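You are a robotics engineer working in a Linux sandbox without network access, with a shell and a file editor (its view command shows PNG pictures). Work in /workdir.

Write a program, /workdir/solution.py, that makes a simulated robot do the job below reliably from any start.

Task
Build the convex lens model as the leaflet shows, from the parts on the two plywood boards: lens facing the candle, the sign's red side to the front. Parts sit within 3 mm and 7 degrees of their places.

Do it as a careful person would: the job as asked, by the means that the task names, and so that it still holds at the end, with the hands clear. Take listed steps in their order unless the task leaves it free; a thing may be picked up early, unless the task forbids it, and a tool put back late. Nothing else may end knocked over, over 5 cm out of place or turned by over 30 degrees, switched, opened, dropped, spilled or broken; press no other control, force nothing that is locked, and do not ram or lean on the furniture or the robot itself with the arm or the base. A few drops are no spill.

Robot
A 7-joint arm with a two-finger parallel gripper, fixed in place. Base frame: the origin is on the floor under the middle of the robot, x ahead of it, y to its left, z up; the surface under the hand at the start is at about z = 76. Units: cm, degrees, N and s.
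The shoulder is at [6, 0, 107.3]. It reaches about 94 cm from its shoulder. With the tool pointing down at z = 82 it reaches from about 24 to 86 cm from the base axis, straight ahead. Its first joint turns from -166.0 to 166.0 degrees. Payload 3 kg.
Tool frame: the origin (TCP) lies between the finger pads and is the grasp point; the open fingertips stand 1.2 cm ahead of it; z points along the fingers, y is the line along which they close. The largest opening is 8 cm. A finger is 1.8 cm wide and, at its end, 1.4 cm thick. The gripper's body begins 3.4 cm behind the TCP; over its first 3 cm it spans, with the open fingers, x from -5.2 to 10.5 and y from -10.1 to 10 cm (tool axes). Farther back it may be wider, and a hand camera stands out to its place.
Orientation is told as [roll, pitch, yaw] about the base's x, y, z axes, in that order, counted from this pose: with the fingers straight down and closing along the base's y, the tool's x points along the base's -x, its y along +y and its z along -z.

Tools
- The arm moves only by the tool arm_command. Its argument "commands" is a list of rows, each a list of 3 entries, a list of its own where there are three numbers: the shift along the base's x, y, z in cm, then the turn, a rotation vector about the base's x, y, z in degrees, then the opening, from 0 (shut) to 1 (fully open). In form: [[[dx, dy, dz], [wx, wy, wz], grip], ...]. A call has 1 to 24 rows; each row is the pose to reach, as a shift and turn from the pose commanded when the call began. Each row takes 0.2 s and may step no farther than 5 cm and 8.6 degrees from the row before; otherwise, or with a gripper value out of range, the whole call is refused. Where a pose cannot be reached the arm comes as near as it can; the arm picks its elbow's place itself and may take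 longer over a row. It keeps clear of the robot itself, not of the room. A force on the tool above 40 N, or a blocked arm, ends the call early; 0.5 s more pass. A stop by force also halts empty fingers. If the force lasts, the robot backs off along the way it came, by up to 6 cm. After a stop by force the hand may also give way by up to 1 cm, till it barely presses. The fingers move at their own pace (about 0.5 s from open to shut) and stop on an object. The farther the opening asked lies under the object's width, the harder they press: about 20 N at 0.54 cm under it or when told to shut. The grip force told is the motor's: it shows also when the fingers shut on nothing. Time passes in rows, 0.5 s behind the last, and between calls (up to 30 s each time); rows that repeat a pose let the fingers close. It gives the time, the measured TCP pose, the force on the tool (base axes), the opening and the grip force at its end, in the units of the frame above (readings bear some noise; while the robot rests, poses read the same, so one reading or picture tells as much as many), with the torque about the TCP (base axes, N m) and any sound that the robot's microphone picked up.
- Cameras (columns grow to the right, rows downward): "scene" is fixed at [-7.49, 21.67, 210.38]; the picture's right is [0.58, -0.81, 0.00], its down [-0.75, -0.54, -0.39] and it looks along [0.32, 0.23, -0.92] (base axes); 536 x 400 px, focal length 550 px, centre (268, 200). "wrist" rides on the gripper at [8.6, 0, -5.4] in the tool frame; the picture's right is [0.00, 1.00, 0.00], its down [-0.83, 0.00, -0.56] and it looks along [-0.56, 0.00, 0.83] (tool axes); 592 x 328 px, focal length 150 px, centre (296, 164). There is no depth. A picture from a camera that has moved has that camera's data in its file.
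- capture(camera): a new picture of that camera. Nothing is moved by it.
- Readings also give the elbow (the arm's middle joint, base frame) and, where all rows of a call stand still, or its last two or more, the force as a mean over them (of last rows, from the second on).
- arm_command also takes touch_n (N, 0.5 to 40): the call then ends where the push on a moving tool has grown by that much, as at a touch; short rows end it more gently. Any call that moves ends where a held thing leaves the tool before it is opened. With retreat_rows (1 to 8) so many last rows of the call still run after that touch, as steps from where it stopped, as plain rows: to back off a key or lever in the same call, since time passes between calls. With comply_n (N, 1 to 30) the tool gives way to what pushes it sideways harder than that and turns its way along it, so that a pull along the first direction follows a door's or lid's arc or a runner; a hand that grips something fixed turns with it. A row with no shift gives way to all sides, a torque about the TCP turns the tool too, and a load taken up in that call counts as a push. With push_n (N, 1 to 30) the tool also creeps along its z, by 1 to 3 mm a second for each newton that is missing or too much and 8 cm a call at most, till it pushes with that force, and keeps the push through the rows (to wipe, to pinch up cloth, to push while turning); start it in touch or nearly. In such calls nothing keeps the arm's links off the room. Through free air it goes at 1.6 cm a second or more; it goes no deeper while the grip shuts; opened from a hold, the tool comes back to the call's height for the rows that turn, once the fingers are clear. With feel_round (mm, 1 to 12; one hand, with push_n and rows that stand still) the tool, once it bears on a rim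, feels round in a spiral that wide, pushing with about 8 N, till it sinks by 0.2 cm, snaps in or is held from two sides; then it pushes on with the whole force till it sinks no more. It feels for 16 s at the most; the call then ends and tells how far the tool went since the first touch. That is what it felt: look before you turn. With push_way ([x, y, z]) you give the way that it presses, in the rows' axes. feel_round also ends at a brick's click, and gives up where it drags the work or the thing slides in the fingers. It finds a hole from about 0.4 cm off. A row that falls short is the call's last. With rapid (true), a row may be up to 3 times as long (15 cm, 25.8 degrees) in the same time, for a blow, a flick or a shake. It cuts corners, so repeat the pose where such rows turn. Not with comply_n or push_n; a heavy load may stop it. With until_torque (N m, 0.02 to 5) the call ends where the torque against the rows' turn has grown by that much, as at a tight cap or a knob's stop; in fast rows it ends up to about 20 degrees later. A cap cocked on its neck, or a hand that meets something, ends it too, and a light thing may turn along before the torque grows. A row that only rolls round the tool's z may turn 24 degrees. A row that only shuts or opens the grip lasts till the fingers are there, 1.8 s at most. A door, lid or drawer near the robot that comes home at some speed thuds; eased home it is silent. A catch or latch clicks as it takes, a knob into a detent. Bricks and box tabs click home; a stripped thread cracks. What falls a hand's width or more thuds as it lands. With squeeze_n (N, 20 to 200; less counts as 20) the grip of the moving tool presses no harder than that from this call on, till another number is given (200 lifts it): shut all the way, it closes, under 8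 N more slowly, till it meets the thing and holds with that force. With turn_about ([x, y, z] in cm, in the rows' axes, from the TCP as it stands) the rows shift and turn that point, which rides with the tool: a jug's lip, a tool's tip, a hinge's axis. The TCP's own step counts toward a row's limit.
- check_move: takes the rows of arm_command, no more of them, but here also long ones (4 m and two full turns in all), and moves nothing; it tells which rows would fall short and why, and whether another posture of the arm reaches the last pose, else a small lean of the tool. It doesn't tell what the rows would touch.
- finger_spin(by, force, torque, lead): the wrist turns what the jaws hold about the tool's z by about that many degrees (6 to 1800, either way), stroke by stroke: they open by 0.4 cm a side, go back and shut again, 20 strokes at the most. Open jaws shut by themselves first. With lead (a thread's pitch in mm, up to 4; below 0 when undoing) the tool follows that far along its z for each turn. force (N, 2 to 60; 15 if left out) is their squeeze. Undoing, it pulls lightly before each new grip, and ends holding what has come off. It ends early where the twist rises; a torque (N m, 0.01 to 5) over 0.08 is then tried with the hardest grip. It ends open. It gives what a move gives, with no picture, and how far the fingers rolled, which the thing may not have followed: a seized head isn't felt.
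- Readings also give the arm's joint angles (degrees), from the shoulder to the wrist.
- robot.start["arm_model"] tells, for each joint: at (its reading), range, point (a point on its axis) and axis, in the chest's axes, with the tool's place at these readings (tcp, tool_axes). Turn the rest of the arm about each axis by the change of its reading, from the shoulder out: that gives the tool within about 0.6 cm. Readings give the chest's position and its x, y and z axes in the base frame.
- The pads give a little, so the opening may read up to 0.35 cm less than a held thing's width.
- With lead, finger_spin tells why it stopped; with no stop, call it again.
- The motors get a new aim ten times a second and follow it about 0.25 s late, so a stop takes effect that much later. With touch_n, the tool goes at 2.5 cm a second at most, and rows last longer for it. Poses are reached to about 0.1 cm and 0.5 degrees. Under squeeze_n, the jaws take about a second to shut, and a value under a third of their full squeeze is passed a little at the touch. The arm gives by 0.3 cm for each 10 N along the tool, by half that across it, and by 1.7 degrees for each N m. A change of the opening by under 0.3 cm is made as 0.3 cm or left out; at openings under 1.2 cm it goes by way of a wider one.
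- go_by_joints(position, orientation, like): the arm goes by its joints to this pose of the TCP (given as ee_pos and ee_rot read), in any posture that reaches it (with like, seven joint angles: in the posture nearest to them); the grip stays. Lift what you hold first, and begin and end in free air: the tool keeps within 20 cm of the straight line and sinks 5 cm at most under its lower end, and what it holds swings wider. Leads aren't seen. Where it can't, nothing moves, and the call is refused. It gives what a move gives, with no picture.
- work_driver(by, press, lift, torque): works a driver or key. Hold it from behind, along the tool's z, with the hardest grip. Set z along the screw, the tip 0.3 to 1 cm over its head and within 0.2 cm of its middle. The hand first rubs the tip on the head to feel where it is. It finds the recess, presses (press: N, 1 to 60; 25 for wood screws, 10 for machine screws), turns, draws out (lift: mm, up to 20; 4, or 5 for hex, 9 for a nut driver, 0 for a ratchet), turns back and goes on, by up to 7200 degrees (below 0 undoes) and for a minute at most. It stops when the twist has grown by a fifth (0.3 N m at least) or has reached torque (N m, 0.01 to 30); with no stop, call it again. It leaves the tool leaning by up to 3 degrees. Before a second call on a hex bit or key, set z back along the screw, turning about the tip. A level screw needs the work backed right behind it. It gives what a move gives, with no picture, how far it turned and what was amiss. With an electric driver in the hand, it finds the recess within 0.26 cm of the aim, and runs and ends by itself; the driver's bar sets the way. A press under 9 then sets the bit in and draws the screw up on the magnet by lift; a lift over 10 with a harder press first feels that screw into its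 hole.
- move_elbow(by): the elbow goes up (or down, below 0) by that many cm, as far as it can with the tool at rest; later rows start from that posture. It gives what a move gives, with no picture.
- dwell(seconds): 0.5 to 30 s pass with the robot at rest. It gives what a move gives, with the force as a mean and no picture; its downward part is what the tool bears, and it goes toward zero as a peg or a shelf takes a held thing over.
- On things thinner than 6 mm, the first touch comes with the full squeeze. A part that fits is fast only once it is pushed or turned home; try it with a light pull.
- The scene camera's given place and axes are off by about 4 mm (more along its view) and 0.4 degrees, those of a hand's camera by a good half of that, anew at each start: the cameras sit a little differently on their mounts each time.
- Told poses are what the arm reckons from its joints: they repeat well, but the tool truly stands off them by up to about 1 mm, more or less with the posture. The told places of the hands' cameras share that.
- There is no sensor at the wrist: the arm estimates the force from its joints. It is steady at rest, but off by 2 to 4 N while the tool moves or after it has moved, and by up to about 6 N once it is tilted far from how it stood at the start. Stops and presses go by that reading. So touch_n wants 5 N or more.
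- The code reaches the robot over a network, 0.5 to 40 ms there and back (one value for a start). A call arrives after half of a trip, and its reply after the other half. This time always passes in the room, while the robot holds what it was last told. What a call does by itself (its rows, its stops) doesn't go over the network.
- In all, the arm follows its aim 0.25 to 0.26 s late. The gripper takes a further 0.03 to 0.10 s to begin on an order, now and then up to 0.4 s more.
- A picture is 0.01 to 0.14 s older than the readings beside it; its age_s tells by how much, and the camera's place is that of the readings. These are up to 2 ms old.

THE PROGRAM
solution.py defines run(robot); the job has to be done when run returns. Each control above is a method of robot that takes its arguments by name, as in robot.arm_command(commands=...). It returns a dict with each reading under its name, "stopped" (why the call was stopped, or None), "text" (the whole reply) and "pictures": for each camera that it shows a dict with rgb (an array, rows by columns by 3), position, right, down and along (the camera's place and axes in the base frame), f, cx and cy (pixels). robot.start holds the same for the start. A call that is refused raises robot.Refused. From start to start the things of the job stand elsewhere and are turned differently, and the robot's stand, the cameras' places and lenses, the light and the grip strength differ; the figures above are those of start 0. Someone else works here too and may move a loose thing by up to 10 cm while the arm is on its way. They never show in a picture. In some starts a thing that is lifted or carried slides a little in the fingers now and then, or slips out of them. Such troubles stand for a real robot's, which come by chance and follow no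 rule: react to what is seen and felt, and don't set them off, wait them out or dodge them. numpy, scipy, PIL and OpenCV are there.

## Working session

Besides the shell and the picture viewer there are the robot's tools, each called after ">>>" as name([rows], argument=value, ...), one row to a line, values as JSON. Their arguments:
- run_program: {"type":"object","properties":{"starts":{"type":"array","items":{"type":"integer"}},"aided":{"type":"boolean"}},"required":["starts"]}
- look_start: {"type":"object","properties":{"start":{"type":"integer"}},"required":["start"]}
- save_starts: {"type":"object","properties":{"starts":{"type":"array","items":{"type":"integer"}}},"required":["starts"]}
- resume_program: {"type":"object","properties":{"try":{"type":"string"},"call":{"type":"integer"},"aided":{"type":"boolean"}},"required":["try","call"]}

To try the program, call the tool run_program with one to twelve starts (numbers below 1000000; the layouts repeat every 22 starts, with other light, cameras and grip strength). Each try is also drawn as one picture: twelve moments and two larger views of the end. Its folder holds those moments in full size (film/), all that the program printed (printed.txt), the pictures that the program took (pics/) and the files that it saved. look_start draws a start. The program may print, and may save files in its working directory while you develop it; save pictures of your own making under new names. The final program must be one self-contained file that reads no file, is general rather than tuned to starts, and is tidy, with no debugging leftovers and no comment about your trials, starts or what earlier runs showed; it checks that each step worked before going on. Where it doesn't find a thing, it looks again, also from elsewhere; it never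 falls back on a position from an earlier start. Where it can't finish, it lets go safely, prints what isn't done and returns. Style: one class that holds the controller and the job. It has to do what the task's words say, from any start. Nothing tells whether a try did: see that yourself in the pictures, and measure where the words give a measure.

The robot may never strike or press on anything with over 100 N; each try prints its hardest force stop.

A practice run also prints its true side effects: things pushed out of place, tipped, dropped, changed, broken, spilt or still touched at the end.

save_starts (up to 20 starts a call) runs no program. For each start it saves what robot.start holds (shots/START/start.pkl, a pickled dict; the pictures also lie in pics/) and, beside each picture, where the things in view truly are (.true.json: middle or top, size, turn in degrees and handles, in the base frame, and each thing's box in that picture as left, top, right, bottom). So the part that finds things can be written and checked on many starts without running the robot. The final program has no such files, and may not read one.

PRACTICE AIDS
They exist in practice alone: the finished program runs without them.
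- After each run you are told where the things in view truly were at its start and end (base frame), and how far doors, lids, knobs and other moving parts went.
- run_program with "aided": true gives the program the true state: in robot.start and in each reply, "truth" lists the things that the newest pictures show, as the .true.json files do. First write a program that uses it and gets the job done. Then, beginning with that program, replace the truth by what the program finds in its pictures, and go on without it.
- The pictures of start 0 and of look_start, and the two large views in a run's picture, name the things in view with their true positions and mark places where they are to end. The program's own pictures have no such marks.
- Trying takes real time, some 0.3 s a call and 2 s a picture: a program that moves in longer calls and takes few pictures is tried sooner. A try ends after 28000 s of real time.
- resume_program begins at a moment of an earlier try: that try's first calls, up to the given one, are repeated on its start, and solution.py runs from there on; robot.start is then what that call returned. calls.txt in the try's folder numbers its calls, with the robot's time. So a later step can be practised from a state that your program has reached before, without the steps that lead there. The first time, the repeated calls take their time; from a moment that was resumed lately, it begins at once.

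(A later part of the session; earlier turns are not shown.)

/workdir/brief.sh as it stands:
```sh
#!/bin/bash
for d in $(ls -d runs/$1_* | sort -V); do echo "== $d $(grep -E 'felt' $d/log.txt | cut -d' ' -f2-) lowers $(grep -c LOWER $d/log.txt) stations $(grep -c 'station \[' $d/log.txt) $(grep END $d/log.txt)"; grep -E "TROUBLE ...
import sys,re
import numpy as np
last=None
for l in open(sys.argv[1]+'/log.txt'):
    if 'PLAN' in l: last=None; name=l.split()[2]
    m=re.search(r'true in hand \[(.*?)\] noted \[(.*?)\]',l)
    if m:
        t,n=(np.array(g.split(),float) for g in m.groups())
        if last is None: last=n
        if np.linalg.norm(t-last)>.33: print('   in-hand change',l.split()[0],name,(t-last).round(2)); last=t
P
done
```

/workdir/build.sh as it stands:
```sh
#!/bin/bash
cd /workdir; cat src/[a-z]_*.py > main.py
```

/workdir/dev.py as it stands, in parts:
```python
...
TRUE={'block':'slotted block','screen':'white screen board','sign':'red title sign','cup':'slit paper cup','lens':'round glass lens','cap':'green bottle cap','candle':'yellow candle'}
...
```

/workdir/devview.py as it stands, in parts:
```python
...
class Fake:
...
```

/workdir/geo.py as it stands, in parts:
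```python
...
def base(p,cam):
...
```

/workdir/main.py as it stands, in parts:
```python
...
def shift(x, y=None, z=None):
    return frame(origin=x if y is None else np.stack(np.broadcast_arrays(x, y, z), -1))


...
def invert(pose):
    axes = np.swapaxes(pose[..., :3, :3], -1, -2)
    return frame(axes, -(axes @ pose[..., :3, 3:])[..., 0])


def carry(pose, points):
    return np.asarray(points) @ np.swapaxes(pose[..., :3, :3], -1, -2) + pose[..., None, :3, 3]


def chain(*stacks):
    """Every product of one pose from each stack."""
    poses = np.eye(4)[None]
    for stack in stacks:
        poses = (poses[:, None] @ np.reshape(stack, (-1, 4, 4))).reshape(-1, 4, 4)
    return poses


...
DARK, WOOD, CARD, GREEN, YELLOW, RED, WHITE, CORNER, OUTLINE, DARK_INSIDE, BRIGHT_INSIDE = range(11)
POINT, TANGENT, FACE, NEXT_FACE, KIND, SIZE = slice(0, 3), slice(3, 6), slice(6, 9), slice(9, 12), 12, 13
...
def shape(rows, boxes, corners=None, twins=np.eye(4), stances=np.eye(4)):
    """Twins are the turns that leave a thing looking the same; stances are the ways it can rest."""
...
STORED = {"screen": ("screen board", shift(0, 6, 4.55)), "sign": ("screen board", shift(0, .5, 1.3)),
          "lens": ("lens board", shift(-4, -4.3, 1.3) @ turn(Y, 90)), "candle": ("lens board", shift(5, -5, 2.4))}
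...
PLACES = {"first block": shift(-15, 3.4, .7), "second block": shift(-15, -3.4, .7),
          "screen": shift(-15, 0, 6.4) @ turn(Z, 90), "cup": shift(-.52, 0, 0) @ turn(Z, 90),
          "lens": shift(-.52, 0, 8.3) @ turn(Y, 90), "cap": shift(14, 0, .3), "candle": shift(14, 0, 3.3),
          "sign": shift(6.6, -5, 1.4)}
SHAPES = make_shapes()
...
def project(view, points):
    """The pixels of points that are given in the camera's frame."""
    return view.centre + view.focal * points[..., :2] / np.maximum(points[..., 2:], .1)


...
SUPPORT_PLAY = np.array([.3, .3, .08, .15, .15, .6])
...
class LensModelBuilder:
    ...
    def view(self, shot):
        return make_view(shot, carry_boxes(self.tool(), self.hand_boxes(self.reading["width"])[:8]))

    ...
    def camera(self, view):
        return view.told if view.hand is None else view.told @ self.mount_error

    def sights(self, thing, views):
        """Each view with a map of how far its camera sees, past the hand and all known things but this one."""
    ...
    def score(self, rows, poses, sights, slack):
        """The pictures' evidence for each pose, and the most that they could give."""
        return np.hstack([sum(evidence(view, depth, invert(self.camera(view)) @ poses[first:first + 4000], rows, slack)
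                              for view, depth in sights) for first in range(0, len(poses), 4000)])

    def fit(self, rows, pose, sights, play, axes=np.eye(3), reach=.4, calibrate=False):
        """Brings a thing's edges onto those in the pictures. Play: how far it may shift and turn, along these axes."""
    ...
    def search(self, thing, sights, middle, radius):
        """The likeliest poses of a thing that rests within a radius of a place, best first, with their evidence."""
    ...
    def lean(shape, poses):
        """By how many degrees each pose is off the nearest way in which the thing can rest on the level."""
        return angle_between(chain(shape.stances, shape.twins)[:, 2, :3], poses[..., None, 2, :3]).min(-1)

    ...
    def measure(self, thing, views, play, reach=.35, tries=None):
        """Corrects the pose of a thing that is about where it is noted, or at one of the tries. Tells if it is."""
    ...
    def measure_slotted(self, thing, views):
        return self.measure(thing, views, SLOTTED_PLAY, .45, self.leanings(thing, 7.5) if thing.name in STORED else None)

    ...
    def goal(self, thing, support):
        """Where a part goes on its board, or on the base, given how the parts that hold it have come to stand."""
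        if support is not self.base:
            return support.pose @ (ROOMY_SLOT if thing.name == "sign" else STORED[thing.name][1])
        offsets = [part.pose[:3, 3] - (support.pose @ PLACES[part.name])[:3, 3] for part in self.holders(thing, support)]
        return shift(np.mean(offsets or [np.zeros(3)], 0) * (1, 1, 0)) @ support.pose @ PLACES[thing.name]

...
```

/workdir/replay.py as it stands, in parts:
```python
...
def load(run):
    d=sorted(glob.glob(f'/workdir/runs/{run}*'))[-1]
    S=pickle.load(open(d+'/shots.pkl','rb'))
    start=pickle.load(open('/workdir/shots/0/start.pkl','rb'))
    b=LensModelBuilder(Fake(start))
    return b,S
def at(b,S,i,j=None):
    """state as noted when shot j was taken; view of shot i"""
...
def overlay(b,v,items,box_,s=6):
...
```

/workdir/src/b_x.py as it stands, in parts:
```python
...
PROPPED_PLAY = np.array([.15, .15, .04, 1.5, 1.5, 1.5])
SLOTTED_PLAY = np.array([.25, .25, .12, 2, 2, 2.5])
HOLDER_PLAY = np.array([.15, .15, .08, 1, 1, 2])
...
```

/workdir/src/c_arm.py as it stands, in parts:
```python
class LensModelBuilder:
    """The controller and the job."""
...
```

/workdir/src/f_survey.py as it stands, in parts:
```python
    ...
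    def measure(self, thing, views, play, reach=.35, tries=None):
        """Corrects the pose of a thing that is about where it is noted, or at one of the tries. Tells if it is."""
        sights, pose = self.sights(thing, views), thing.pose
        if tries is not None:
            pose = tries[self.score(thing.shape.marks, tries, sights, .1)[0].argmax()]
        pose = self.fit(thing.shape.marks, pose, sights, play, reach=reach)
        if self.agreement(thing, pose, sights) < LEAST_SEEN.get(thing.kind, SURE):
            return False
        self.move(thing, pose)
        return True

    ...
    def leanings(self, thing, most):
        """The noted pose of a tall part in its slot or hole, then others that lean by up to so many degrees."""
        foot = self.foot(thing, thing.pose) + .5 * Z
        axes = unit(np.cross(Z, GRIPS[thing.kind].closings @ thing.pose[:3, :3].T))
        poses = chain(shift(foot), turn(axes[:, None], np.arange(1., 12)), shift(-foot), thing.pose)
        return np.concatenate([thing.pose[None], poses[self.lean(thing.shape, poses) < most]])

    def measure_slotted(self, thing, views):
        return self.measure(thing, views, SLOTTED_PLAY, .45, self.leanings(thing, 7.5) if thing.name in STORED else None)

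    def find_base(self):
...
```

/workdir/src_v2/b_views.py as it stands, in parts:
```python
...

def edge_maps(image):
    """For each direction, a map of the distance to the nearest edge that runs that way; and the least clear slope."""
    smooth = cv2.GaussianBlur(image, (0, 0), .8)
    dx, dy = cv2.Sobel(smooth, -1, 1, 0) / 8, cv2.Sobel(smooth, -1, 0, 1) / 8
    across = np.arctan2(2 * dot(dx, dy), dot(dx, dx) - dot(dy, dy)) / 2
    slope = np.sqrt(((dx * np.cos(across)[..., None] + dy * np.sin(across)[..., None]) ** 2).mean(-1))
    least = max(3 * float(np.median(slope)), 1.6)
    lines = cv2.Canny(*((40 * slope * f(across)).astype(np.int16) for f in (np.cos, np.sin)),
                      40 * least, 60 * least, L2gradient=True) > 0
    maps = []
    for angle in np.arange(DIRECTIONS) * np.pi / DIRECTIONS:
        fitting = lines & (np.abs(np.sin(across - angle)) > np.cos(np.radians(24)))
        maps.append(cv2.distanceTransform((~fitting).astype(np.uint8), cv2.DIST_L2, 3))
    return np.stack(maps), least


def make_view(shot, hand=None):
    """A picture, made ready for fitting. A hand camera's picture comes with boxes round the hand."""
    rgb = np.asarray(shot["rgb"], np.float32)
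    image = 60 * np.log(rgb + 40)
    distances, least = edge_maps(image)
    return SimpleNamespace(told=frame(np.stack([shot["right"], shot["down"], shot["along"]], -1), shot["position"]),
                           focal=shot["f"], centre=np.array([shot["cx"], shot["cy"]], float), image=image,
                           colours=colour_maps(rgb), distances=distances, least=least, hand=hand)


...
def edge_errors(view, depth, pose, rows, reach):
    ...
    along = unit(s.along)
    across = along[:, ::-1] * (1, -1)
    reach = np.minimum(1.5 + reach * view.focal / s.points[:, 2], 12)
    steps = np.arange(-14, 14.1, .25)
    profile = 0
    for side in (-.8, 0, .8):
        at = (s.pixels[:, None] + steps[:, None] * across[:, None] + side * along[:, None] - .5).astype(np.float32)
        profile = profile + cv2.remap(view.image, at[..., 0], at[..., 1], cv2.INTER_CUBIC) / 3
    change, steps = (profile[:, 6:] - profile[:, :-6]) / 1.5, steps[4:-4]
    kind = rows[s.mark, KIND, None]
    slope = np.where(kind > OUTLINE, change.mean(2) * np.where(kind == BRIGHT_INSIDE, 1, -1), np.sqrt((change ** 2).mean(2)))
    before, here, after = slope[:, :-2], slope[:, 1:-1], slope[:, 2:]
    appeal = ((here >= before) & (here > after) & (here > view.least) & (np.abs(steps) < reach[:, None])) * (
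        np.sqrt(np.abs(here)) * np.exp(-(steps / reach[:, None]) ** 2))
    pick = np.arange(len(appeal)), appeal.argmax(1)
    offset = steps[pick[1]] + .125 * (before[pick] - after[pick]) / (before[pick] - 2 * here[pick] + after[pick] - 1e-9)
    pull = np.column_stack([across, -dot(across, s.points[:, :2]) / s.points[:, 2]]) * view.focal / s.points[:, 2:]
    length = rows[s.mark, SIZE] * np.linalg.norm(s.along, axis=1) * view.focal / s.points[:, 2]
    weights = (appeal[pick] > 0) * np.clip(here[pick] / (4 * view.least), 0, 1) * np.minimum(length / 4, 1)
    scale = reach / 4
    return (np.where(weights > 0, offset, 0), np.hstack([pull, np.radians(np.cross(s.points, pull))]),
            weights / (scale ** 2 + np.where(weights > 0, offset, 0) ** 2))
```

```bash
cd /workdir && ./brief.sh 026 30
grep -A32 -m1 'PLAN cup' runs/025_start6/log.txt | cut -c1-170
```

```text
== runs/026_start16 felt 78.4 seen 78.43 lowers 9 stations 0 567 END cpu 82 shots 89
== runs/026_start17 felt 78.4 seen 78.23 lowers 62 stations 4 2104 END cpu 459 shots 294
121 TROUBLE the first block didn't come up
392 TROUBLE the second block doesn't go into its place
399 TROUBLE the arm stopped on its way: stopped in row 8: the held thing left the tool; the commanded pose is now the me
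640 TROUBLE the second block doesn't go into its place
840 INSPECT cup False [0.15 1.05] [-0.13 -0.02  0.15]
1137 INSPECT cup False [0.25 1.04] [ 0.22 -0.08  0.17]
1183 INSPECT cup False [0.26 1.21] [0.23 0.09 0.15]
1232 INSPECT cup False [0.27 0.74] [0.2  0.14 0.18]
1405 TROUBLE the lens doesn't go into its place
1424  SLID lens d[ 0.5 -0.   0. ]mm r[-0.   3.2  0. ]
1450 INSPECT lens False [0.31 2.62] [-0.11  0.26  0.21]
1450 INSPECT cup False [0.5 1.9] [-0.16  0.18  0.52]
1455 INSPECT cup False [0.3  2.56] [-0.16  0.16  0.28]
1500 INSPECT cup False [0.25 1.14] [-0.15  0.18  0.17]
1512 TROUBLE the cup didn't come up
1597 TROUBLE the cup wasn't found
1696 TROUBLE the cup wasn't found
1902 TROUBLE the cup wasn't found
1995 TROUBLE the cup wasn't found
2090 TROUBLE the cup wasn't found
2090 TROUBLE the cup couldn't be set in its place
2104 NOT DONE cup
2104 NOT DONE lens
   in-hand change 547 second [-0.1   0.03  0.45]
   in-hand change 558 second [ 0.06 -0.03 -0.34]
   in-hand change 914 lens [-0.04 -0.05  0.5 ]
   in-hand change 1300 lens [ 0.21 -0.04  0.98]
   in-hand change 1318 lens [0.4  0.   0.18]
   in-hand change 1415 lens [ 0.24 -0.03  0.47]
   in-hand change 1478 lens [ 0.05 -0.04  0.57]
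== runs/026_start18 felt 78.4 seen 78.38 lowers 27 stations 1 900 END cpu 107 shots 130
240 TROUBLE the first block doesn't go into its place
451 INSPECT screen False [0.26 1.15] [-0.21 -0.12  0.2 ]
858 INSPECT cup False [0.24 1.02] [-0.11 -0.2   0.15]
   in-hand change 139 first [ 0.03 -0.09  0.37]
   in-hand change 286 first [-0.12 -0.09  0.42]
   in-hand change 594 lens [-0.06 -0.04  0.35]
== runs/026_start19 felt 78.41 seen 78.36 lowers 9 stations 1 608 END cpu 87 shots 94
== runs/026_start20 felt 78.41 seen 78.42 lowers 10 stations 2 684 END cpu 100 shots 103
271 TROUBLE things have moved round the second block
== runs/026_start21 felt 78.39 seen 78.21 lowers 10 stations 1 684 END cpu 91 shots 103
321 INSPECT screen False [0.31 3.7 ] [0.2  0.2  0.22]
465 PLAN cup [66.69 34.48 77.76] h39.9 t0.1 tool tilt 0.0 grip [-0. -0.  7.] station None
470  measure cup [62] True 0.81 d[-0.1 -0.3 -0.1]mm r[ 0.  -0.   0.1]
474  measure cup [62, 63] True 0.74 d[-0.3 -0.2  0.2]mm r[0.  0.  0.1]
482    true in hand [0.12 0.08 3.4 ] noted [ 0.   -0.    3.18]
482  held cup [64] d[-0.1 -0.8 -0. ]mm r[-0.   0.2  0. ] w 5.09
482  picked w 5.09 3.6
488    true in hand [0.13 0.07 3.32] noted [-0.02 -0.08  3.18]
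488  held cup [65] d[-0.  -0.7  0.2]mm r[0.  0.2 0. ] w 5.09
488  measure base [65] True 0.84 d[-0.7 -0.7 -0.4]mm r[-0.1 -0.  -0. ]
493    true in hand [0.15 0.05 3.68] noted [-0.01 -0.07  3.2 ]
493  held cup [66] d[-0.1 -0.2  0. ]mm r[ 0. -0. -0.] w 5.07
493  measure base [66] True 0.86 d[ 0.3 -0.3  0.1]mm r[-0.1 -0.   0. ]
498    STOP stopped in row 17: touch;'s line, as far alon [0.0, 0.4, 0.8] None w 5.15
498  LOWER cup from d[-0.1  0.4 13.5]mm r[ 0.   0.1 -0.1] -> d[-0.2 -0.2  2.4]mm r[ 0.   0.1 -0.1] left 0.24 F [-0.8 -0.4 -0.3]
506  measure base [67] True 0.81 d[-0.1  0.3  0.1]mm r[-0.  0.  0.]
513  measure base [67, 68] True 0.86 d[-0.2  0.5  0.2]mm r[-0.1  0.  -0.1]
513  measure cup [67, 68] True 0.78 d[ 2. -0. -1.]mm r[-0.4 -1.5  0.1]
513 INSPECT cup False [0.17 1.42] [ 0.15 -0.03  0.15]
513 PLAN cup [41.05 48.92 78.59] h68.9 t1.3 tool tilt 1.0 grip [0. 0. 7.] station None
516  measure cup [69] True 0.62 d[-0.  -1.   0.1]mm r[-0.   0.  -0.3]
521  measure cup [69, 70] True 0.63 d[-1.5 -0.8  0.3]mm r[0.  0.1 0.2]
528    true in hand [-0.16  0.12  3.38] noted [ 0.11 -0.    3.21]
528  held cup [71] d[0.1 1.1 0. ]mm r[ 0.   0.1 -0. ] w 5.09
528  picked w 5.09 3.4
536    true in hand [ 0.   -0.03  3.89] noted [0.11 0.11 3.22]
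536  held cup [72] d[0.3 0.5 0.2]mm r[-0.  -0.3 -0. ] w 5.07
536  measure base [72] True 0.92 d[ 0.2  0.1 -0.3]mm r[-0.  -0.   0.2]
540    true in hand [ 0.04 -0.01  3.91] noted [0.15 0.05 3.23]
540  held cup [73] d[0.1 0.5 0.2]mm r[-0.  -0.3 -0. ] w 5.07
540  measure base [73] True 0.94 d[-0.3  0.1 -0. ]mm r[ 0.  -0.  -0.1]
545    STOP stopped in row 13: touch;'s line, as far alon [0.4, -0.1, 2.5] None w 5.11
545  LOWER cup from d[-0.1  0.  13.9]mm r[-0.3 -0.   0.1] -> d[0.1 0.2 4.1]mm r[-0.2 -0.   0.1] left 0.41 F [ 0.6 -0.2  2.5]
553  measure base [74] True 0.92 d[ 0.5 -0.1  0.5]mm r[-0.  -0.   0.1]
```

```bash
cd /workdir && cat > seg.sh <<'E'
#!/bin/bash
# seg.sh RUN t0 t1
awk -v a=$2 -v b=$3 '$1+0>=a && $1+0<=b' runs/$1/log.txt | grep -vE "^[0-9]+  (held|measure (base|[a-z]+ board))|STOP.*touch" | grep -vE "${4:-XXXX}" | sed -E 's/mm r\[[^]]*\]//g; s/ +/ /g; s/true in hand/T/' | cut -c1-130
E
chmod +x seg.sh; ./seg.sh 026_start17 100 135; echo; ./seg.sh 026_start17 1285 1330; echo ...;  ./seg.sh 026_start17 1395 1515; python3 -c "
import pickle
T=pickle.load(open('runs/026_start17/truths.pkl','rb'))
print(T[60][1][0])"
```

```text
103 measure screen [11, 12] False 0.05 d[0. 0. 0.]
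103 locate first block [11, 12] 2.5 [-6.7 67.96 77.28] h-37.1 t90.0 ['2.14/3.05', '1.76/3.06']
103 PLAN first block [-6.7 67.96 77.28] h-37.1 t90.0 tool tilt 10.0 grip [-0.8 0. 0.1] station [-3.2 74.55 79.44] h30.0 t20.0
111 measure first block [13] True 0.81 d[-0.2 0. 0.1]
115 measure first block [13, 14] True 0.73 d[-0.1 0.1 0.3]
121 STOP stopped in row 8: the held thing left the too [-0.2, -0.8, -1.3] None w 0.99
121 picked w 0.99 0.0
121 TROUBLE the first block didn't come up
129 locate first block [15, 16] 28 [-7.05 67.99 77.19] h169.2 t90.0 ['1.63/2.52', '1.52/2.83']

1286 measure lens [189, 190] True 0.78 d[ 0.3 -0. -0. ]
1293 T [-0.13 -0.05 1.07] noted [-0.04 0. 1.1 ]
1293 picked w 0.64 21.6
1300 T [ 0.17 -0.04 2.08] noted [-0.04 -0. 1.1 ]
1300 measure cup [192] True 0.51 d[-0.7 0.7 -0.1]
1305 T [ 0.3 -0.02 2.17] noted [-0.04 -0.05 1.1 ]
1305 measure cup [193] True 0.67 d[0.2 0.4 0.3]
1309 LOWER lens from d[-0.2 -0.1 15.3] -> d[ 0.2 -1. 8.4] left 0.84 F [0.4 1.5 2. ]
1310 T [ 0.43 -0.01 2.18] noted [-0.04 -0.01 1.1 ]
1310 measure cup [194] True 0.57 d[-0.1 1.9 0.1]
1317 LOWER lens from d[ 0.1 -0.4 14.8] -> d[ 0.1 -0.9 10.9] left 1.09 F [0.3 2.1 3.8]
1318 T [ 0.57 -0.04 2.26] noted [-0.04 0.01 1.1 ]
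1318 measure cup [195] True 0.54 d[ 0.4 0.8 -0. ]
1323 LOWER lens from d[ 0.2 -0.8 14.4] -> d[ 0.1 -1.6 10.4] left 1.04 F [-0.4 0.1 3.5]
1324 T [ 0.65 -0.02 2.2 ] noted [-0.04 0.02 1.1 ]
1324 measure cup [196] True 0.53 d[-0.1 -0.2 0.2]
1330 LOWER lens from d[ 0.5 0.3 14.8] -> d[ 0.2 -1. 11.4] left 1.14 F [0.9 1. 3.5]
...
1397 LOWER lens from d[ 0.2 0.4 14.9] -> d[ 0.3 -0.9 12.3] left 1.23 F [-0.3 0.6 2.2]
1399 T [0.64 0.01 2.28] noted [ 0.21 -0.02 0.85]
1399 measure cup [206] True 0.68 d[ 0.6 -0.1 0.2]
1404 LOWER lens from d[-0.3 -1.1 14.4] -> d[-0.8 -2.2 12.1] left 1.21 F [-0.8 2. 0.4]
1405 TROUBLE the lens doesn't go into its place
1415 T [ 0.81 -0.07 2.73] noted [0.27 0.03 0.79]
1419 LOWER lens from d[ 0.1 -0.2 28.9] -> d[ 0.6 -1.8 19.1] left 1.91 F [ 0.7 -0.8 0.7]
1420 sag 1.91
1424 T [ 0.82 -0.04 2.71] noted [ 0.34 -0.06 2.63]
1424 SLID lens d[ 0.5 -0. 0. ]
1429 T [ 0.85 -0.04 2.66] noted [ 0.39 -0.06 2.64]
1429 measure cup [209] True 0.52 d[-0.6 -0.2 0.4]
1434 T [ 0.86 -0.02 2.71] noted [ 0.39 -0.05 2.64]
1434 measure cup [210] True 0.50 d[ 0.1 -0. 0.8]
1440 LOWER lens from d[ 0.3 0.1 15. ] -> d[-0.6 -0.9 0.3] left 0.03 F [ 1.7 -0.1 4.6]
1450 measure lens [211, 212] True 0.68 d[ 0.6 -0.8 0.9]
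1450 measure cup [211, 212] True 0.41 d[-0.7 -1.7 -0.4]
1450 INSPECT lens False [0.31 2.62] [-0.11 0.26 0.21]
1450 INSPECT cup False [0.5 1.9] [-0.16 0.18 0.52]
1455 measure cup [213, 214] True 0.57 d[-0. -0.2 -2.4]
1455 INSPECT cup False [0.3 2.56] [-0.16 0.16 0.28]
1459 measure lens [215, 216] True 0.83 d[-0.1 -0.8 -0.7]
1459 measure cup [215, 216] True 0.61 d[0. 0.1 0.1]
1459 PLAN lens [24.46 47.93 86.75] h148.4 t89.3 tool tilt 1.0 grip [ 1.1 0. -0. ] station None
1461 measure lens [217] True 0.85 d[-0.2 -0. 0. ]
1466 measure lens [217, 218] True 0.73 d[-0. 0.1 0. ]
1473 T [ 0.03 -0.03 1.18] noted [-0.01 0. 1.08]
1473 picked w 0.64 23.1
1478 T [ 0.04 -0.04 1.65] noted [-0.01 -0.04 1.08]
1482 T [ 0.1 -0.02 1.66] noted [-0.01 -0.01 1.08]
1487 LOWER lens from d[ 0.1 0.3 13.4] -> d[ 0.1 -0.9 4.6] left 0.46 F [ 1.1 -1.4 2.2]
1500 measure cup [222, 223] True 0.82 d[ 0.1 0.1 -1.1]
1500 INSPECT cup False [0.25 1.14] [-0.15 0.18 0.17]
1500 PLAN cup [24.51 47.95 78.51] h-121.1 t1.0 tool tilt 1.0 grip [ 0. -0. 7.] station None
1503 measure cup [224] True 0.81 d[0.1 0.1 0.1]
1507 measure cup [224, 225] True 0.83 d[ 0. 0.1 -0. ]
1512 STOP stopped in row 9: the held thing left the too [1.0, 0.5, -0.7] None w 4.96
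1512 picked w 4.96 0.0
1512 TROUBLE the cup didn't come up
{'name': 'lens model base', 'centre': [24.2, 48.6, 77.8], 'size': [37.0, 12.5, 3.7], 'yaw': 149.0, 'tilt': 0, 'foot_top_z': [76.0, 79.7]}
```

```bash
cd /workdir && cat > istat.py <<'P'
import sys,glob,pickle,re,collections
from dev import *
R=collections.defaultdict(list)
for d in sorted(sum([glob.glob(f'runs/{r}_*') for r in sys.argv[1:]],[])):
    S=pickle.load(open(d+'/shots.pkl','rb')); last=None; check=False
    for l in open(d+'/log.txt'):
        if 'CHECK' in l: check=True
        if 'PLAN' in l: check=False
        m=re.search(r'measure .*? \[([\d, ]+)\]',l)
        if m: last=[int(x) for x in m.group(1).split(',')]
        m=re.search(r'INSPECT (.*?) (True|False)',l)
        if not m or last[-1]+1>=len(S) or check: continue
        n=m.group(1); kind=n if n in SHAPES else 'block'; P=S[last[-1]+1]['poses']
        tr=[t for i in last for t in S[i].get('truth') or []]
        c=carry(P[n],[(0,0,3.8*(n=='cup'))])[0]
        tb=[t for t in tr if t['name']=='lens model base']; tt=[t for t in tr if t['name']==TRUE[kind]]
        if not tb or not tt: continue
        t=min(tt,key=lambda t:np.linalg.norm(t['centre']-c))
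        off=P['base'][:3,3]-np.array(tb[0]['centre'])-(0,0,.6)
        A=P['base'][:3,:3]
        e=(c-t['centre']-off)@A
        place=carry(P['base']@PLACES[n],[(0,0,3.8*(n=='cup'))])[0]
        R[kind].append((*e,*((t['centre']+off-place)@A),SHAPES[kind] and LensModelBuilder.lean(SHAPES[kind],P[n]),m.group(2)=='True'))
        if m.group(2)=='False': print(d[5:],l.strip()[:60],'true',((t['centre']+off-place)@A).round(2),t['tilt'])
for k,r in R.items():
    r=np.array(r,float); print(k,len(r),'err mean',r[:,:3].mean(0),'sd',r[:,:3].std(0),'true mean',r[:,3:6].mean(0),'sd',r[:,3:6].std(0),'lean',r[:,6].mean().round(1))
P
python3 istat.py 024 025 026
```

```text
024_start3 308 INSPECT screen False [0.26 0.75] [-0.18 -0.06  0.26] true [-0.06  0.03 -0.  ] 0
024_start8 372 INSPECT cup False [0.16 0.78] [0.11 0.12 0.08] true [0.02 0.02 0.  ] 0
024_start9 300 INSPECT screen False [0.31 0.96] [-0.05  0.06  0.38] true [0.1  0.15 0.05] 0
025_start10 338 INSPECT screen False [0.3  2.57] [-0.3   0.01  0.13] true [-0.22  0.   -0.02] 2
025_start11 268 INSPECT screen False [0.25 1.78] [-0.23 -0.04  0.15] true [-0.12  0.07 -0.01] 2
025_start12 448 INSPECT screen False [0.23 1.33] [-0.22 -0.01  0.15] true [-0.06  0.02  0.01] 1
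025_start12 615 INSPECT screen False [0.5  1.79] [-0.05 -0.2   0.54] true [-0.12 -0.19  0.03] 3
025_start12 615 INSPECT second block False [0.21 0.59] [-0.04 -0.07  0.2 true [ 0.06 -0.1   0.02] 0
025_start12 626 INSPECT second block False [0.26 0.68] [-0.02 -0.23  0.1 true [ 0.05 -0.09  0.01] 0
025_start12 1183 INSPECT lens False [0.27 3.99] [ 0.1  -0.25  0.09] true [ 0.25 -0.19 -0.  ] 90
025_start12 1183 INSPECT cup False [0.18 1.21] [ 0.09 -0.16  0.09] true [ 0.17 -0.09  0.  ] 0
025_start13 411 INSPECT screen False [0.42 3.54] [-0.41 -0.01  0.16] true [-0.35  0.13  0.01] 4
025_start13 466 INSPECT screen False [0.29 0.42] [-0.15  0.23  0.18] true [-0.07  0.21  0.04] 0
025_start6 513 INSPECT cup False [0.17 1.42] [ 0.15 -0.03  0.15] true [-0.02  0.04 -0.  ] 0
025_start6 561 INSPECT cup False [0.21 2.08] [-0.01  0.15  0.22] true [-0.02  0.04 -0.  ] 0
025_start6 610 INSPECT cup False [0.2  1.73] [-0.06 -0.12  0.23] true [ 0.07  0.06 -0.  ] 0
026_start17 840 INSPECT cup False [0.15 1.05] [-0.13 -0.02  0.15] true [-0.01 -0.1   0.  ] 0
026_start17 1232 INSPECT cup False [0.27 0.74] [0.2  0.14 0.18] true [0.16 0.02 0.  ] 0
026_start17 1450 INSPECT lens False [0.31 2.62] [-0.11  0.26  0.21] true [0.04 0.22 0.  ] 90
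026_start17 1450 INSPECT cup False [0.5 1.9] [-0.16  0.18  0.52] true [0.07 0.16 0.  ] 0
026_start17 1455 INSPECT cup False [0.3  2.56] [-0.16  0.16  0.28] true [0.07 0.17 0.  ] 0
026_start17 1500 INSPECT cup False [0.25 1.14] [-0.15  0.18  0.17] true [-0.03  0.13  0.  ] 0
026_start18 451 INSPECT screen False [0.26 1.15] [-0.21 -0.12  0.2 ] true [-0.08 -0.09 -0.01] 1
026_start21 321 INSPECT screen False [0.31 3.7 ] [0.2  0.2  0.22] true [0.29 0.21 0.03] 3
block 58 err mean [-0.04 -0.01  0.05] sd [0.05 0.05 0.05] true mean [0.01 0.01 0.02] sd [0.05 0.06 0.03] lean 0.7
screen 27 err mean [-0.09 -0.02  0.19] sd [0.06 0.05 0.08] true mean [-0.    0.05  0.01] sd [0.13 0.1  0.02] lean 0.9
cup 28 err mean [-0.03  0.02  0.13] sd [0.06 0.06 0.1 ] true mean [0.04 0.03 0.  ] sd [0.06 0.08 0.  ] lean 0.9
lens 19 err mean [-0.05  0.01  0.05] sd [0.07 0.05 0.07] true mean [ 0.07 -0.03  0.  ] sd [0.09 0.14 0.  ] lean 1.9
cap 16 err mean [ 0.02 -0.01 -0.03] sd [0.04 0.04 0.04] true mean [ 0.    0.01 -0.  ] sd [0.06 0.06 0.03] lean 0.6
candle 16 err mean [0.02 0.01 0.03] sd [0.05 0.07 0.05] true mean [-0.   -0.01 -0.  ] sd [0.07 0.13 0.02] lean 0.5
sign 16 err mean [ 0.   -0.01  0.05] sd [0.05 0.05 0.03] true mean [-0.02 -0.01 -0.03] sd [0.05 0.07 0.02] lean 1.0
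```

```bash
cd /workdir && nproc && cat > istat2.py <<'P'
import sys,glob,re,collections,os
os.environ['OMP_NUM_THREADS']=os.environ['OPENBLAS_NUM_THREADS']='1'
from replay import *
import main,dev
from multiprocessing import Pool
def one(d):
    cv2.setNumThreads(1)
    b,S=load(d[5:]) if 0 else (LensModelBuilder(Fake(pickle.load(open('/workdir/shots/0/start.pkl','rb')))),pickle.load(open(d+'/shots.pkl','rb')))
    L=open(d+'/log.txt').read().split('\n'); out=[]
    ids=lambda l:[int(x) for x in re.search(r'\[([\d, ]+)\]',l).group(1).split(',')]
    above=next(ids(l) for l in L if 'locate base' in l and len(ids(l))==2)
    fl=next(l for l in L if ' felt ' in l); tf,h=float(fl.split()[0]),float(fl.split()[2])
    k=max(i for i,s in enumerate(S) if s['reading']['clock']<tf)
    V=[at(b,S,i,k+1) for i in above+list(range(k-3,k+1))]
    old=b.mount_error
    for reach in(.4,.3): b.base.pose=b.fit(b.base.shape.marks,b.base.pose,b.sights(b.base,V),(2,2,.002,.05,.05,5),reach=reach,calibrate=True)
    mount=b.mount_error; check=False
    for l in L:
        if 'CHECK' in l: check=True
        if 'PLAN' in l: check=False
        if re.search(r'measure .*? \[([\d, ]+)\]',l): last=ids(l)
        m=re.search(r'INSPECT (.*?) (True|False)',l)
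        if not m or last[-1]+1>=len(S) or check: continue
        n=m.group(1); t=b.things[n]
        V=[at(b,S,i,last[0]) for i in last]; b.mount_error=mount
        if b.held or t.support is None: continue
        b.measure(b.base,V,SUPPORT_PLAY); ok=b.measure_slotted(t,V)
        c=carry(t.pose,[(0,0,3.8*(n=='cup'))])[0]
        tr=[x for i in last for x in S[i].get('truth') or []]
        tb=[x for x in tr if x['name']=='lens model base']; tt=[x for x in tr if x['name']==dev.TRUE[t.kind]]
        if not tb or not tt: continue
        x=min(tt,key=lambda x:np.linalg.norm(x['centre']-c))
        off=b.base.pose[:3,3]-np.array(tb[0]['centre'])-(0,0,.6); A=b.base.pose[:3,:3]
        out.append((t.kind,(*((c-x['centre']-off)@A),b.lean(t.shape,t.pose)-min(x['tilt'],abs(90-x['tilt'])),ok)))
    out.append(('mount',(*(mount[:3,3]-old[:3,3]),0,1)))
    return out
if __name__=='__main__':
    R=collections.defaultdict(list)
    for o in Pool(4).map(one,sorted(sum([glob.glob(f'runs/{r}_*') for r in sys.argv[1:]],[]))):
        for k,r in o: R[k].append(r)
    for k,r in R.items():
        r=np.array(r,float); print(k,len(r),'err mean',r[:,:4].mean(0),'sd',r[:,:4].std(0),'max',abs(r[:,:2]).max(0),'ok',r[:,4].mean().round(2))
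P
rm -rf runs/024_start10; time python3 istat2.py 024 025 026
```

```text
2
block 56 err mean [-0.04 -0.01  0.05  0.65] sd [0.05 0.05 0.05 0.32] max [0.15 0.13] ok 1.0
screen 27 err mean [-0.09 -0.02  0.19  0.22] sd [0.06 0.05 0.08 0.48] max [0.21 0.14] ok 1.0
cup 28 err mean [-0.03  0.02  0.12  0.89] sd [0.06 0.06 0.08 0.3 ] max [0.14 0.11] ok 1.0
lens 19 err mean [-0.05  0.01  0.05  0.35] sd [0.07 0.05 0.07 1.15] max [0.21 0.1 ] ok 1.0
cap 16 err mean [ 0.02 -0.01 -0.03  0.63] sd [0.04 0.04 0.05 0.4 ] max [0.09 0.08] ok 1.0
candle 16 err mean [0.02 0.01 0.03 0.48] sd [0.05 0.07 0.05 0.41] max [0.13 0.15] ok 1.0
sign 16 err mean [ 0.   -0.01  0.05  0.36] sd [0.05 0.05 0.03 0.31] max [0.13 0.11] ok 1.0
mount 18 err mean [-0.  0. -0.  0.] sd [0. 0. 0. 0.] max [0. 0.] ok 1.0
real	0m53.112s
user	1m39.164s
sys	0m1.741s
```

```bash
cd /workdir && python3 - <<'P'
def sub(f,a,b):
    s=open(f).read(); assert a in s,(f,a); open(f,'w').write(s.replace(a,b,1))
sub('src/b_views.py','''    image = 60 * np.log(rgb + 40)
    distances, least = edge_maps(image)
''','''    distances, least = edge_maps(compress(rgb))
''')
sub('src/b_views.py','image=image,','image=rgb,')
sub('src/b_views.py','''def edge_maps(image):''','''def compress(rgb):
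    """Levels in which edges in the shade count as much as edges in the light."""
    return 60 * np.log(np.maximum(rgb, 0) + 40)


def edge_maps(image):''')
sub('src/b_views.py','''    change, steps = (profile[:, 6:] - profile[:, :-6]) / 1.5, steps[4:-4]
    kind = rows[s.mark, KIND, None]
    slope = np.where(kind > OUTLINE, change.mean(2) * np.where(kind == BRIGHT_INSIDE, 1, -1), np.sqrt((change ** 2).mean(2)))
    before, here, after = slope[:, :-2], slope[:, 1:-1], slope[:, 2:]
    appeal = ((here >= before) & (here > after) & (here > view.least) & (np.abs(steps) < reach[:, None])) * (
        np.sqrt(np.abs(here)) * np.exp(-(steps / reach[:, None]) ** 2))
''','''    levels, steps = np.stack([profile, compress(profile)]), steps[4:-4]
    change, kind = (levels[:, :, 6:] - levels[:, :, :-6]) / 1.5, rows[s.mark, KIND, None]
    slope, clarity = np.where(kind > OUTLINE, change.mean(-1) * np.where(kind == BRIGHT_INSIDE, 1, -1),
                              np.sqrt((change ** 2).mean(-1)))
    before, here, after, clarity = slope[:, :-2], slope[:, 1:-1], slope[:, 2:], clarity[:, 1:-1]
    appeal = ((here >= before) & (here > after) & (clarity > view.least) & (np.abs(steps) < reach[:, None])) * (
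        np.sqrt(np.abs(clarity)) * np.exp(-(steps / reach[:, None]) ** 2))
''')
sub('src/b_views.py','np.clip(here[pick] / (4 * view.least), 0, 1)','np.clip(clarity[pick] / (4 * view.least), 0, 1)')
P
./build.sh; python3 istat2.py 024 025 026
```

```text
block 56 err mean [-0.04 -0.01  0.04  0.64] sd [0.05 0.05 0.05 0.3 ] max [0.14 0.12] ok 1.0
screen 27 err mean [-0.07 -0.02  0.17  0.18] sd [0.06 0.04 0.1  0.5 ] max [0.19 0.12] ok 1.0
cup 28 err mean [-0.02  0.01  0.09  0.75] sd [0.05 0.05 0.06 0.24] max [0.1 0.1] ok 1.0
lens 19 err mean [-0.04  0.01  0.05  0.38] sd [0.08 0.06 0.09 1.68] max [0.19 0.1 ] ok 1.0
cap 16 err mean [ 0.01 -0.01 -0.05  0.6 ] sd [0.04 0.04 0.04 0.33] max [0.08 0.09] ok 1.0
candle 16 err mean [0.02 0.01 0.01 0.44] sd [0.05 0.08 0.04 0.47] max [0.12 0.15] ok 1.0
sign 16 err mean [ 0.   -0.01  0.04  0.33] sd [0.05 0.05 0.03 0.3 ] max [0.11 0.11] ok 1.0
mount 18 err mean [ 0.   -0.01  0.02  0.  ] sd [0.   0.01 0.01 0.  ] max [0.01 0.04] ok 1.0
```

```bash
cd /workdir && grep -B3 "INSPECT screen" runs/024_start9/log.txt runs/025_start11/log.txt | cut -c1-150 | grep -v base | head -12; cat > t12.py <<'P'
from replay import *
ims=[]
for run,ids in eval(sys.argv[1]):
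    b,S=load(run)
    for i in ids:
        v=at(b,S,i,ids[-1]+1); t=b.things[sys.argv[2]]
        p=project(v,carry(invert(b.camera(v))@t.pose,t.shape.corners)); c=p.mean(0).astype(int); r=int(sys.argv[3])
        x0=np.clip(c[0]-r,0,592-2*r); y0=np.clip(c[1]-r,0,328-2*r)
        ims.append(overlay(b,v,[(t,t.pose)],(x0,y0,x0+2*r,y0+2*r),480//(2*r)))
print([x for x in S[ids[0]]['truth'] if 'screen' in x['name']])
cv2.imwrite('v/a.png',np.vstack([np.hstack(ims[i:i+2]) for i in range(0,len(ims),2)]))
P
```

```text
runs/024_start9/log.txt-300  measure screen [42, 43] True 0.72 d[1.3 0.6 0.7]mm r[-0.   0.8 -1.7]
runs/024_start9/log.txt-300  measure first block [42, 43] True 0.56 d[0.5 0.5 0.2]mm r[-0.1  0.1 -0.1]
runs/024_start9/log.txt-300  measure second block [42, 43] True 0.55 d[-0.1  0.4 -0.1]mm r[-0.1 -0.1  0.2]
runs/024_start9/log.txt:300 INSPECT screen False [0.31 0.96] [-0.05  0.06  0.38]
--
runs/024_start9/log.txt-341  measure screen [49, 50] True 0.58 d[-0.   0.1 -1.5]mm r[0.3 1.3 1.1]
runs/024_start9/log.txt-341  measure first block [49, 50] True 0.60 d[-0.2  0.2  0.1]mm r[-0.1 -0.  -0.7]
runs/024_start9/log.txt-341  measure second block [49, 50] True 0.43 d[0.4 0.1 0. ]mm r[-0.1  0.1 -0.1]
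runs/024_start9/log.txt:341 INSPECT screen True [0.21 1.69] [0.   0.01 0.29]
--
runs/024_start9/log.txt-710  measure first block [109, 110, 111, 112] False 0.19 d[0. 0. 0.]mm r[0. 0. 0.]
runs/024_start9/log.txt-710  measure second block [109, 110, 111, 112] False 0.21 d[0. 0. 0.]mm r[0. 0. 0.]
```

```bash
cd /workdir && grep -B3 "INSPECT screen False" runs/025_start11/log.txt | head -1 | cut -c1-60; python3 t12.py "[('024_start9',[42,43]),('024_start9',[49,50])]" screen 80
```

```text
268  measure screen [36, 37] True 0.84 d[-1.6 -1.1 -0.6]mm r
[{'name': 'white screen board', 'centre': [31.8, 64.2, 84.8], 'size': [11.0, 0.3, 11.5], 'yaw': -137.0, 'tilt': 0, 'foot_top_z': [79.1, 90.6]}, {'name': 'screen parts board', 'centre': [19.3, 78.7, 76.8], 'size': [19.0, 18.0, 1.6], 'yaw': -53.0, 'tilt': 0, 'foot_top_z': [76.0, 77.6]}]
```

View /workdir/v/a.png

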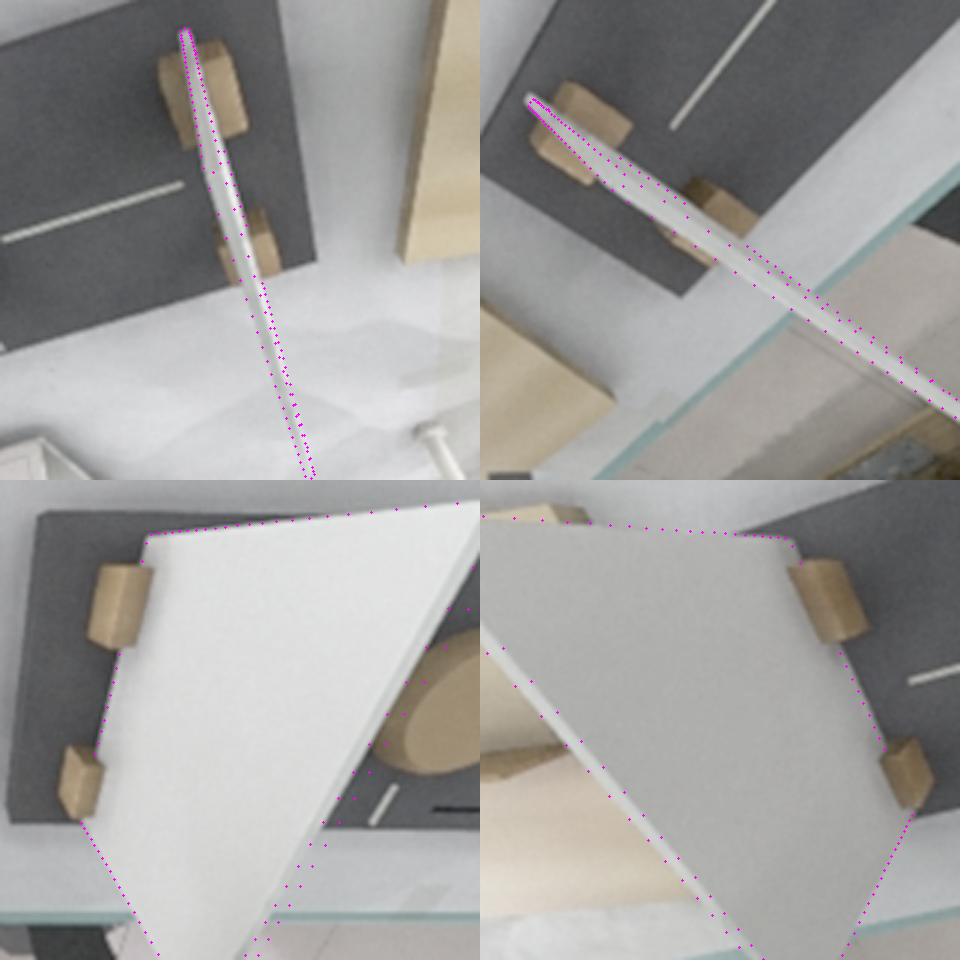

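```bash
cd /workdir && python3 - <<'P'
def sub(f,a,b):
    s=open(f).read(); assert a in s,(f,a); open(f,'w').write(s.replace(a,b,1))
sub('src/f_survey.py','''        return self.measure(thing, views, SLOTTED_PLAY, .45, self.leanings(thing, 7.5) if thing.name in STORED else None)
''','''        """Measures a part that stands in a slot or hole: at its bottom or stuck part way, and perhaps leaning."""
        poses = self.leanings(thing, 7.5) if thing.name in STORED else thing.pose
        heights = self.goal(thing, thing.support)[2, 3] - thing.pose[2, 3] + np.array([0, .45, .9])
        return self.measure(thing, views, SLOTTED_PLAY, .45, chain(shift(0, 0, heights), poses))
''')
sub('src/b_x.py','SLOTTED_PLAY = np.array([.25, .25, .12, 2, 2, 2.5])','SLOTTED_PLAY = np.array([.25, .25, .01, 2, 2, 2.5])')
P
./build.sh; python3 istat2.py 024 025 026
```

```text
block 56 err mean [-0.05 -0.01  0.1   0.61] sd [0.06 0.05 0.2  0.32] max [0.16 0.11] ok 1.0
screen 27 err mean [-0.05 -0.02  0.02  0.38] sd [0.07 0.05 0.08 0.58] max [0.23 0.14] ok 1.0
cup 28 err mean [-0.03  0.01  0.02  1.01] sd [0.05 0.03 0.08 0.35] max [0.12 0.08] ok 1.0
lens 19 err mean [-0.05  0.01 -0.    0.46] sd [0.08 0.05 0.   1.54] max [0.26 0.1 ] ok 1.0
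cap 16 err mean [ 0.01 -0.01 -0.    0.55] sd [0.04 0.04 0.03 0.2 ] max [0.08 0.09] ok 1.0
candle 16 err mean [0.02 0.01 0.   0.42] sd [0.05 0.08 0.02 0.45] max [0.12 0.14] ok 1.0
sign 16 err mean [-0.    0.02  0.13  1.02] sd [0.05 0.11 0.29 1.97] max [0.11 0.32] ok 1.0
mount 18 err mean [ 0.   -0.01  0.02  0.  ] sd [0.   0.01 0.01 0.  ] max [0.01 0.04] ok 1.0
```

```bash
cd /workdir && python3 - <<'P'
def sub(f,a,b):
    s=open(f).read(); assert a in s,(f,a); open(f,'w').write(s.replace(a,b,1))
sub('src/f_survey.py','''            pose = tries[self.score(thing.shape.marks, tries, sights, .1)[0].argmax()]
''','''            got, most = self.score(thing.shape.marks, tries, sights, .1)
            pose = tries[(got - .7 * most).argmax()]
''')
P
./build.sh; sed -i "s/        out.append((t.kind,(/        if abs((c-x['centre']-off)@A).max()>.16: print(d,n,last,((c-x['centre']-off)@A).round(2))\n        out.append((t.kind,(/" istat2.py; python3 istat2.py 024 025 026
```

```text
runs/026_start17 lens [211, 212] [-0.17  0.06 -0.  ]
runs/026_start17 cup [213, 214] [-0.09 -0.04  0.45]
runs/025_start12 screen [60, 61] [-0.17 -0.01 -0.  ]
runs/025_start12 screen [106, 107] [-0.23  0.02 -0.02]
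runs/025_start12 lens [173, 174] [-0.17 -0.04 -0.  ]
runs/025_start12 lens [177, 178] [-0.26 -0.02  0.01]
block 56 err mean [-0.04 -0.01 -0.01  0.61] sd [0.05 0.05 0.02 0.27] max [0.14 0.11] ok 1.0
screen 27 err mean [-0.05 -0.02 -0.    0.35] sd [0.07 0.04 0.02 0.61] max [0.23 0.14] ok 1.0
cup 28 err mean [-0.03  0.01  0.02  1.01] sd [0.05 0.03 0.08 0.35] max [0.12 0.08] ok 1.0
lens 19 err mean [-0.05  0.01 -0.    0.46] sd [0.08 0.05 0.   1.54] max [0.26 0.1 ] ok 1.0
cap 16 err mean [ 0.01 -0.01 -0.    0.55] sd [0.04 0.04 0.03 0.2 ] max [0.08 0.09] ok 1.0
candle 16 err mean [0.02 0.01 0.   0.44] sd [0.05 0.08 0.02 0.45] max [0.12 0.14] ok 1.0
sign 16 err mean [ 0.01 -0.02  0.02  0.26] sd [0.05 0.05 0.02 0.23] max [0.11 0.11] ok 1.0
mount 18 err mean [ 0.   -0.01  0.02  0.  ] sd [0.   0.01 0.01 0.  ] max [0.01 0.04] ok 1.0
```

```bash
cd /workdir && python3 - <<'P'
import re,glob
import numpy as np
S={'block':.9,'screen':1.6,'cup':1.15,'lens':1.3,'cap':.6,'candle':1.5,'sign':1.1}
R={}
for d in glob.glob('runs/02[2-6]_*'):
    if d.split('start')[1] in('6','12','15','17','18'): continue
    L=open(d+'/log.txt').read().split('\n'); st=False
    for l in L:
        if 'PLAN' in l: st='station None' not in l
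        m=re.search(r'LOWER (\w+).* left (\S+)',l)
        if m: R.setdefault(m.group(1)+('@st' if st else ''),[]).append(float(m.group(2)))
for k,r in R.items(): print(k,S.get(k),np.sort(r))
P
```

```text
from None [-0.14 -0.11 -0.07 -0.06 -0.04 -0.01  0.   -0.    0.01  0.03  0.03  0.03
  0.06  0.06  0.08  0.08  0.09  0.12  0.14  0.15  0.15  0.17  0.18  0.18
  0.29  0.3   0.75  0.85  0.86  0.86  0.86  0.86  0.86  0.87  0.87  0.87
  0.87  0.88  0.89  0.89  0.9   0.9   0.91  0.91  0.94  0.94  0.94  0.95
  0.95  0.95  0.95  0.96  0.97  0.97  0.98  0.98  0.99  0.99  0.99  0.99
  1.    1.01  1.02  1.03  1.05  1.06  1.07]
from@st None [-0.14 -0.08  0.01  0.08  0.23]
block 0.9 [-0.07 -0.04 -0.03 -0.03 -0.02 -0.02 -0.01 -0.01 -0.01 -0.01 -0.    0.01
  0.02  0.03  0.03  0.04  0.05  0.05  0.05  0.05  0.06  0.06  0.06  0.07
  0.08  0.09  0.1   0.12  0.12  0.77  0.79  0.86  0.87  0.88  0.88  0.88
  0.89  0.89  0.9   0.9   0.9   0.9   0.91  0.91  0.91  0.92  0.92  0.93
  0.94  0.97  1.03]
block@st None [-0.17 -0.16 -0.11 -0.1  -0.08 -0.06 -0.04 -0.04  0.04  0.08  0.08  0.08
  0.17  0.35]
screen 1.6 [-0.08  0.08  0.09  0.1   0.11  0.13  0.14  0.14  0.16  0.16  0.16  0.17
  0.17  0.19  0.2   0.21  0.21  0.26  0.29  0.34  0.42]
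cup 1.15 [-0.01  0.05  0.07  0.09  0.09  0.1   0.1   0.11  0.13  0.14  0.15  0.17
  0.17  0.19  0.26  0.37  0.79]
lens 1.3 [-0.19 -0.19 -0.15 -0.14 -0.13 -0.13 -0.13 -0.13 -0.12 -0.12 -0.11 -0.11
 -0.11 -0.1  -0.09 -0.06 -0.05 -0.05  0.3 ]
cap 0.6 [-0.13 -0.09 -0.07 -0.07 -0.07 -0.06 -0.04 -0.02 -0.02 -0.01 -0.01 -0.
  0.03  0.13]
candle 1.5 [-0.1  -0.09 -0.06 -0.04 -0.01 -0.01  0.01  0.01  0.02  0.02  0.03  0.05
  0.06  0.07]
sign 1.1 [-0.04 -0.02 -0.02 -0.   -0.    0.    0.01  0.02  0.02  0.03  0.04  0.05
  0.1   0.11  0.96  1.03  1.07  1.09  1.1   1.1   1.11  1.15]
cap@st None [-0.1  -0.1  -0.01]
```

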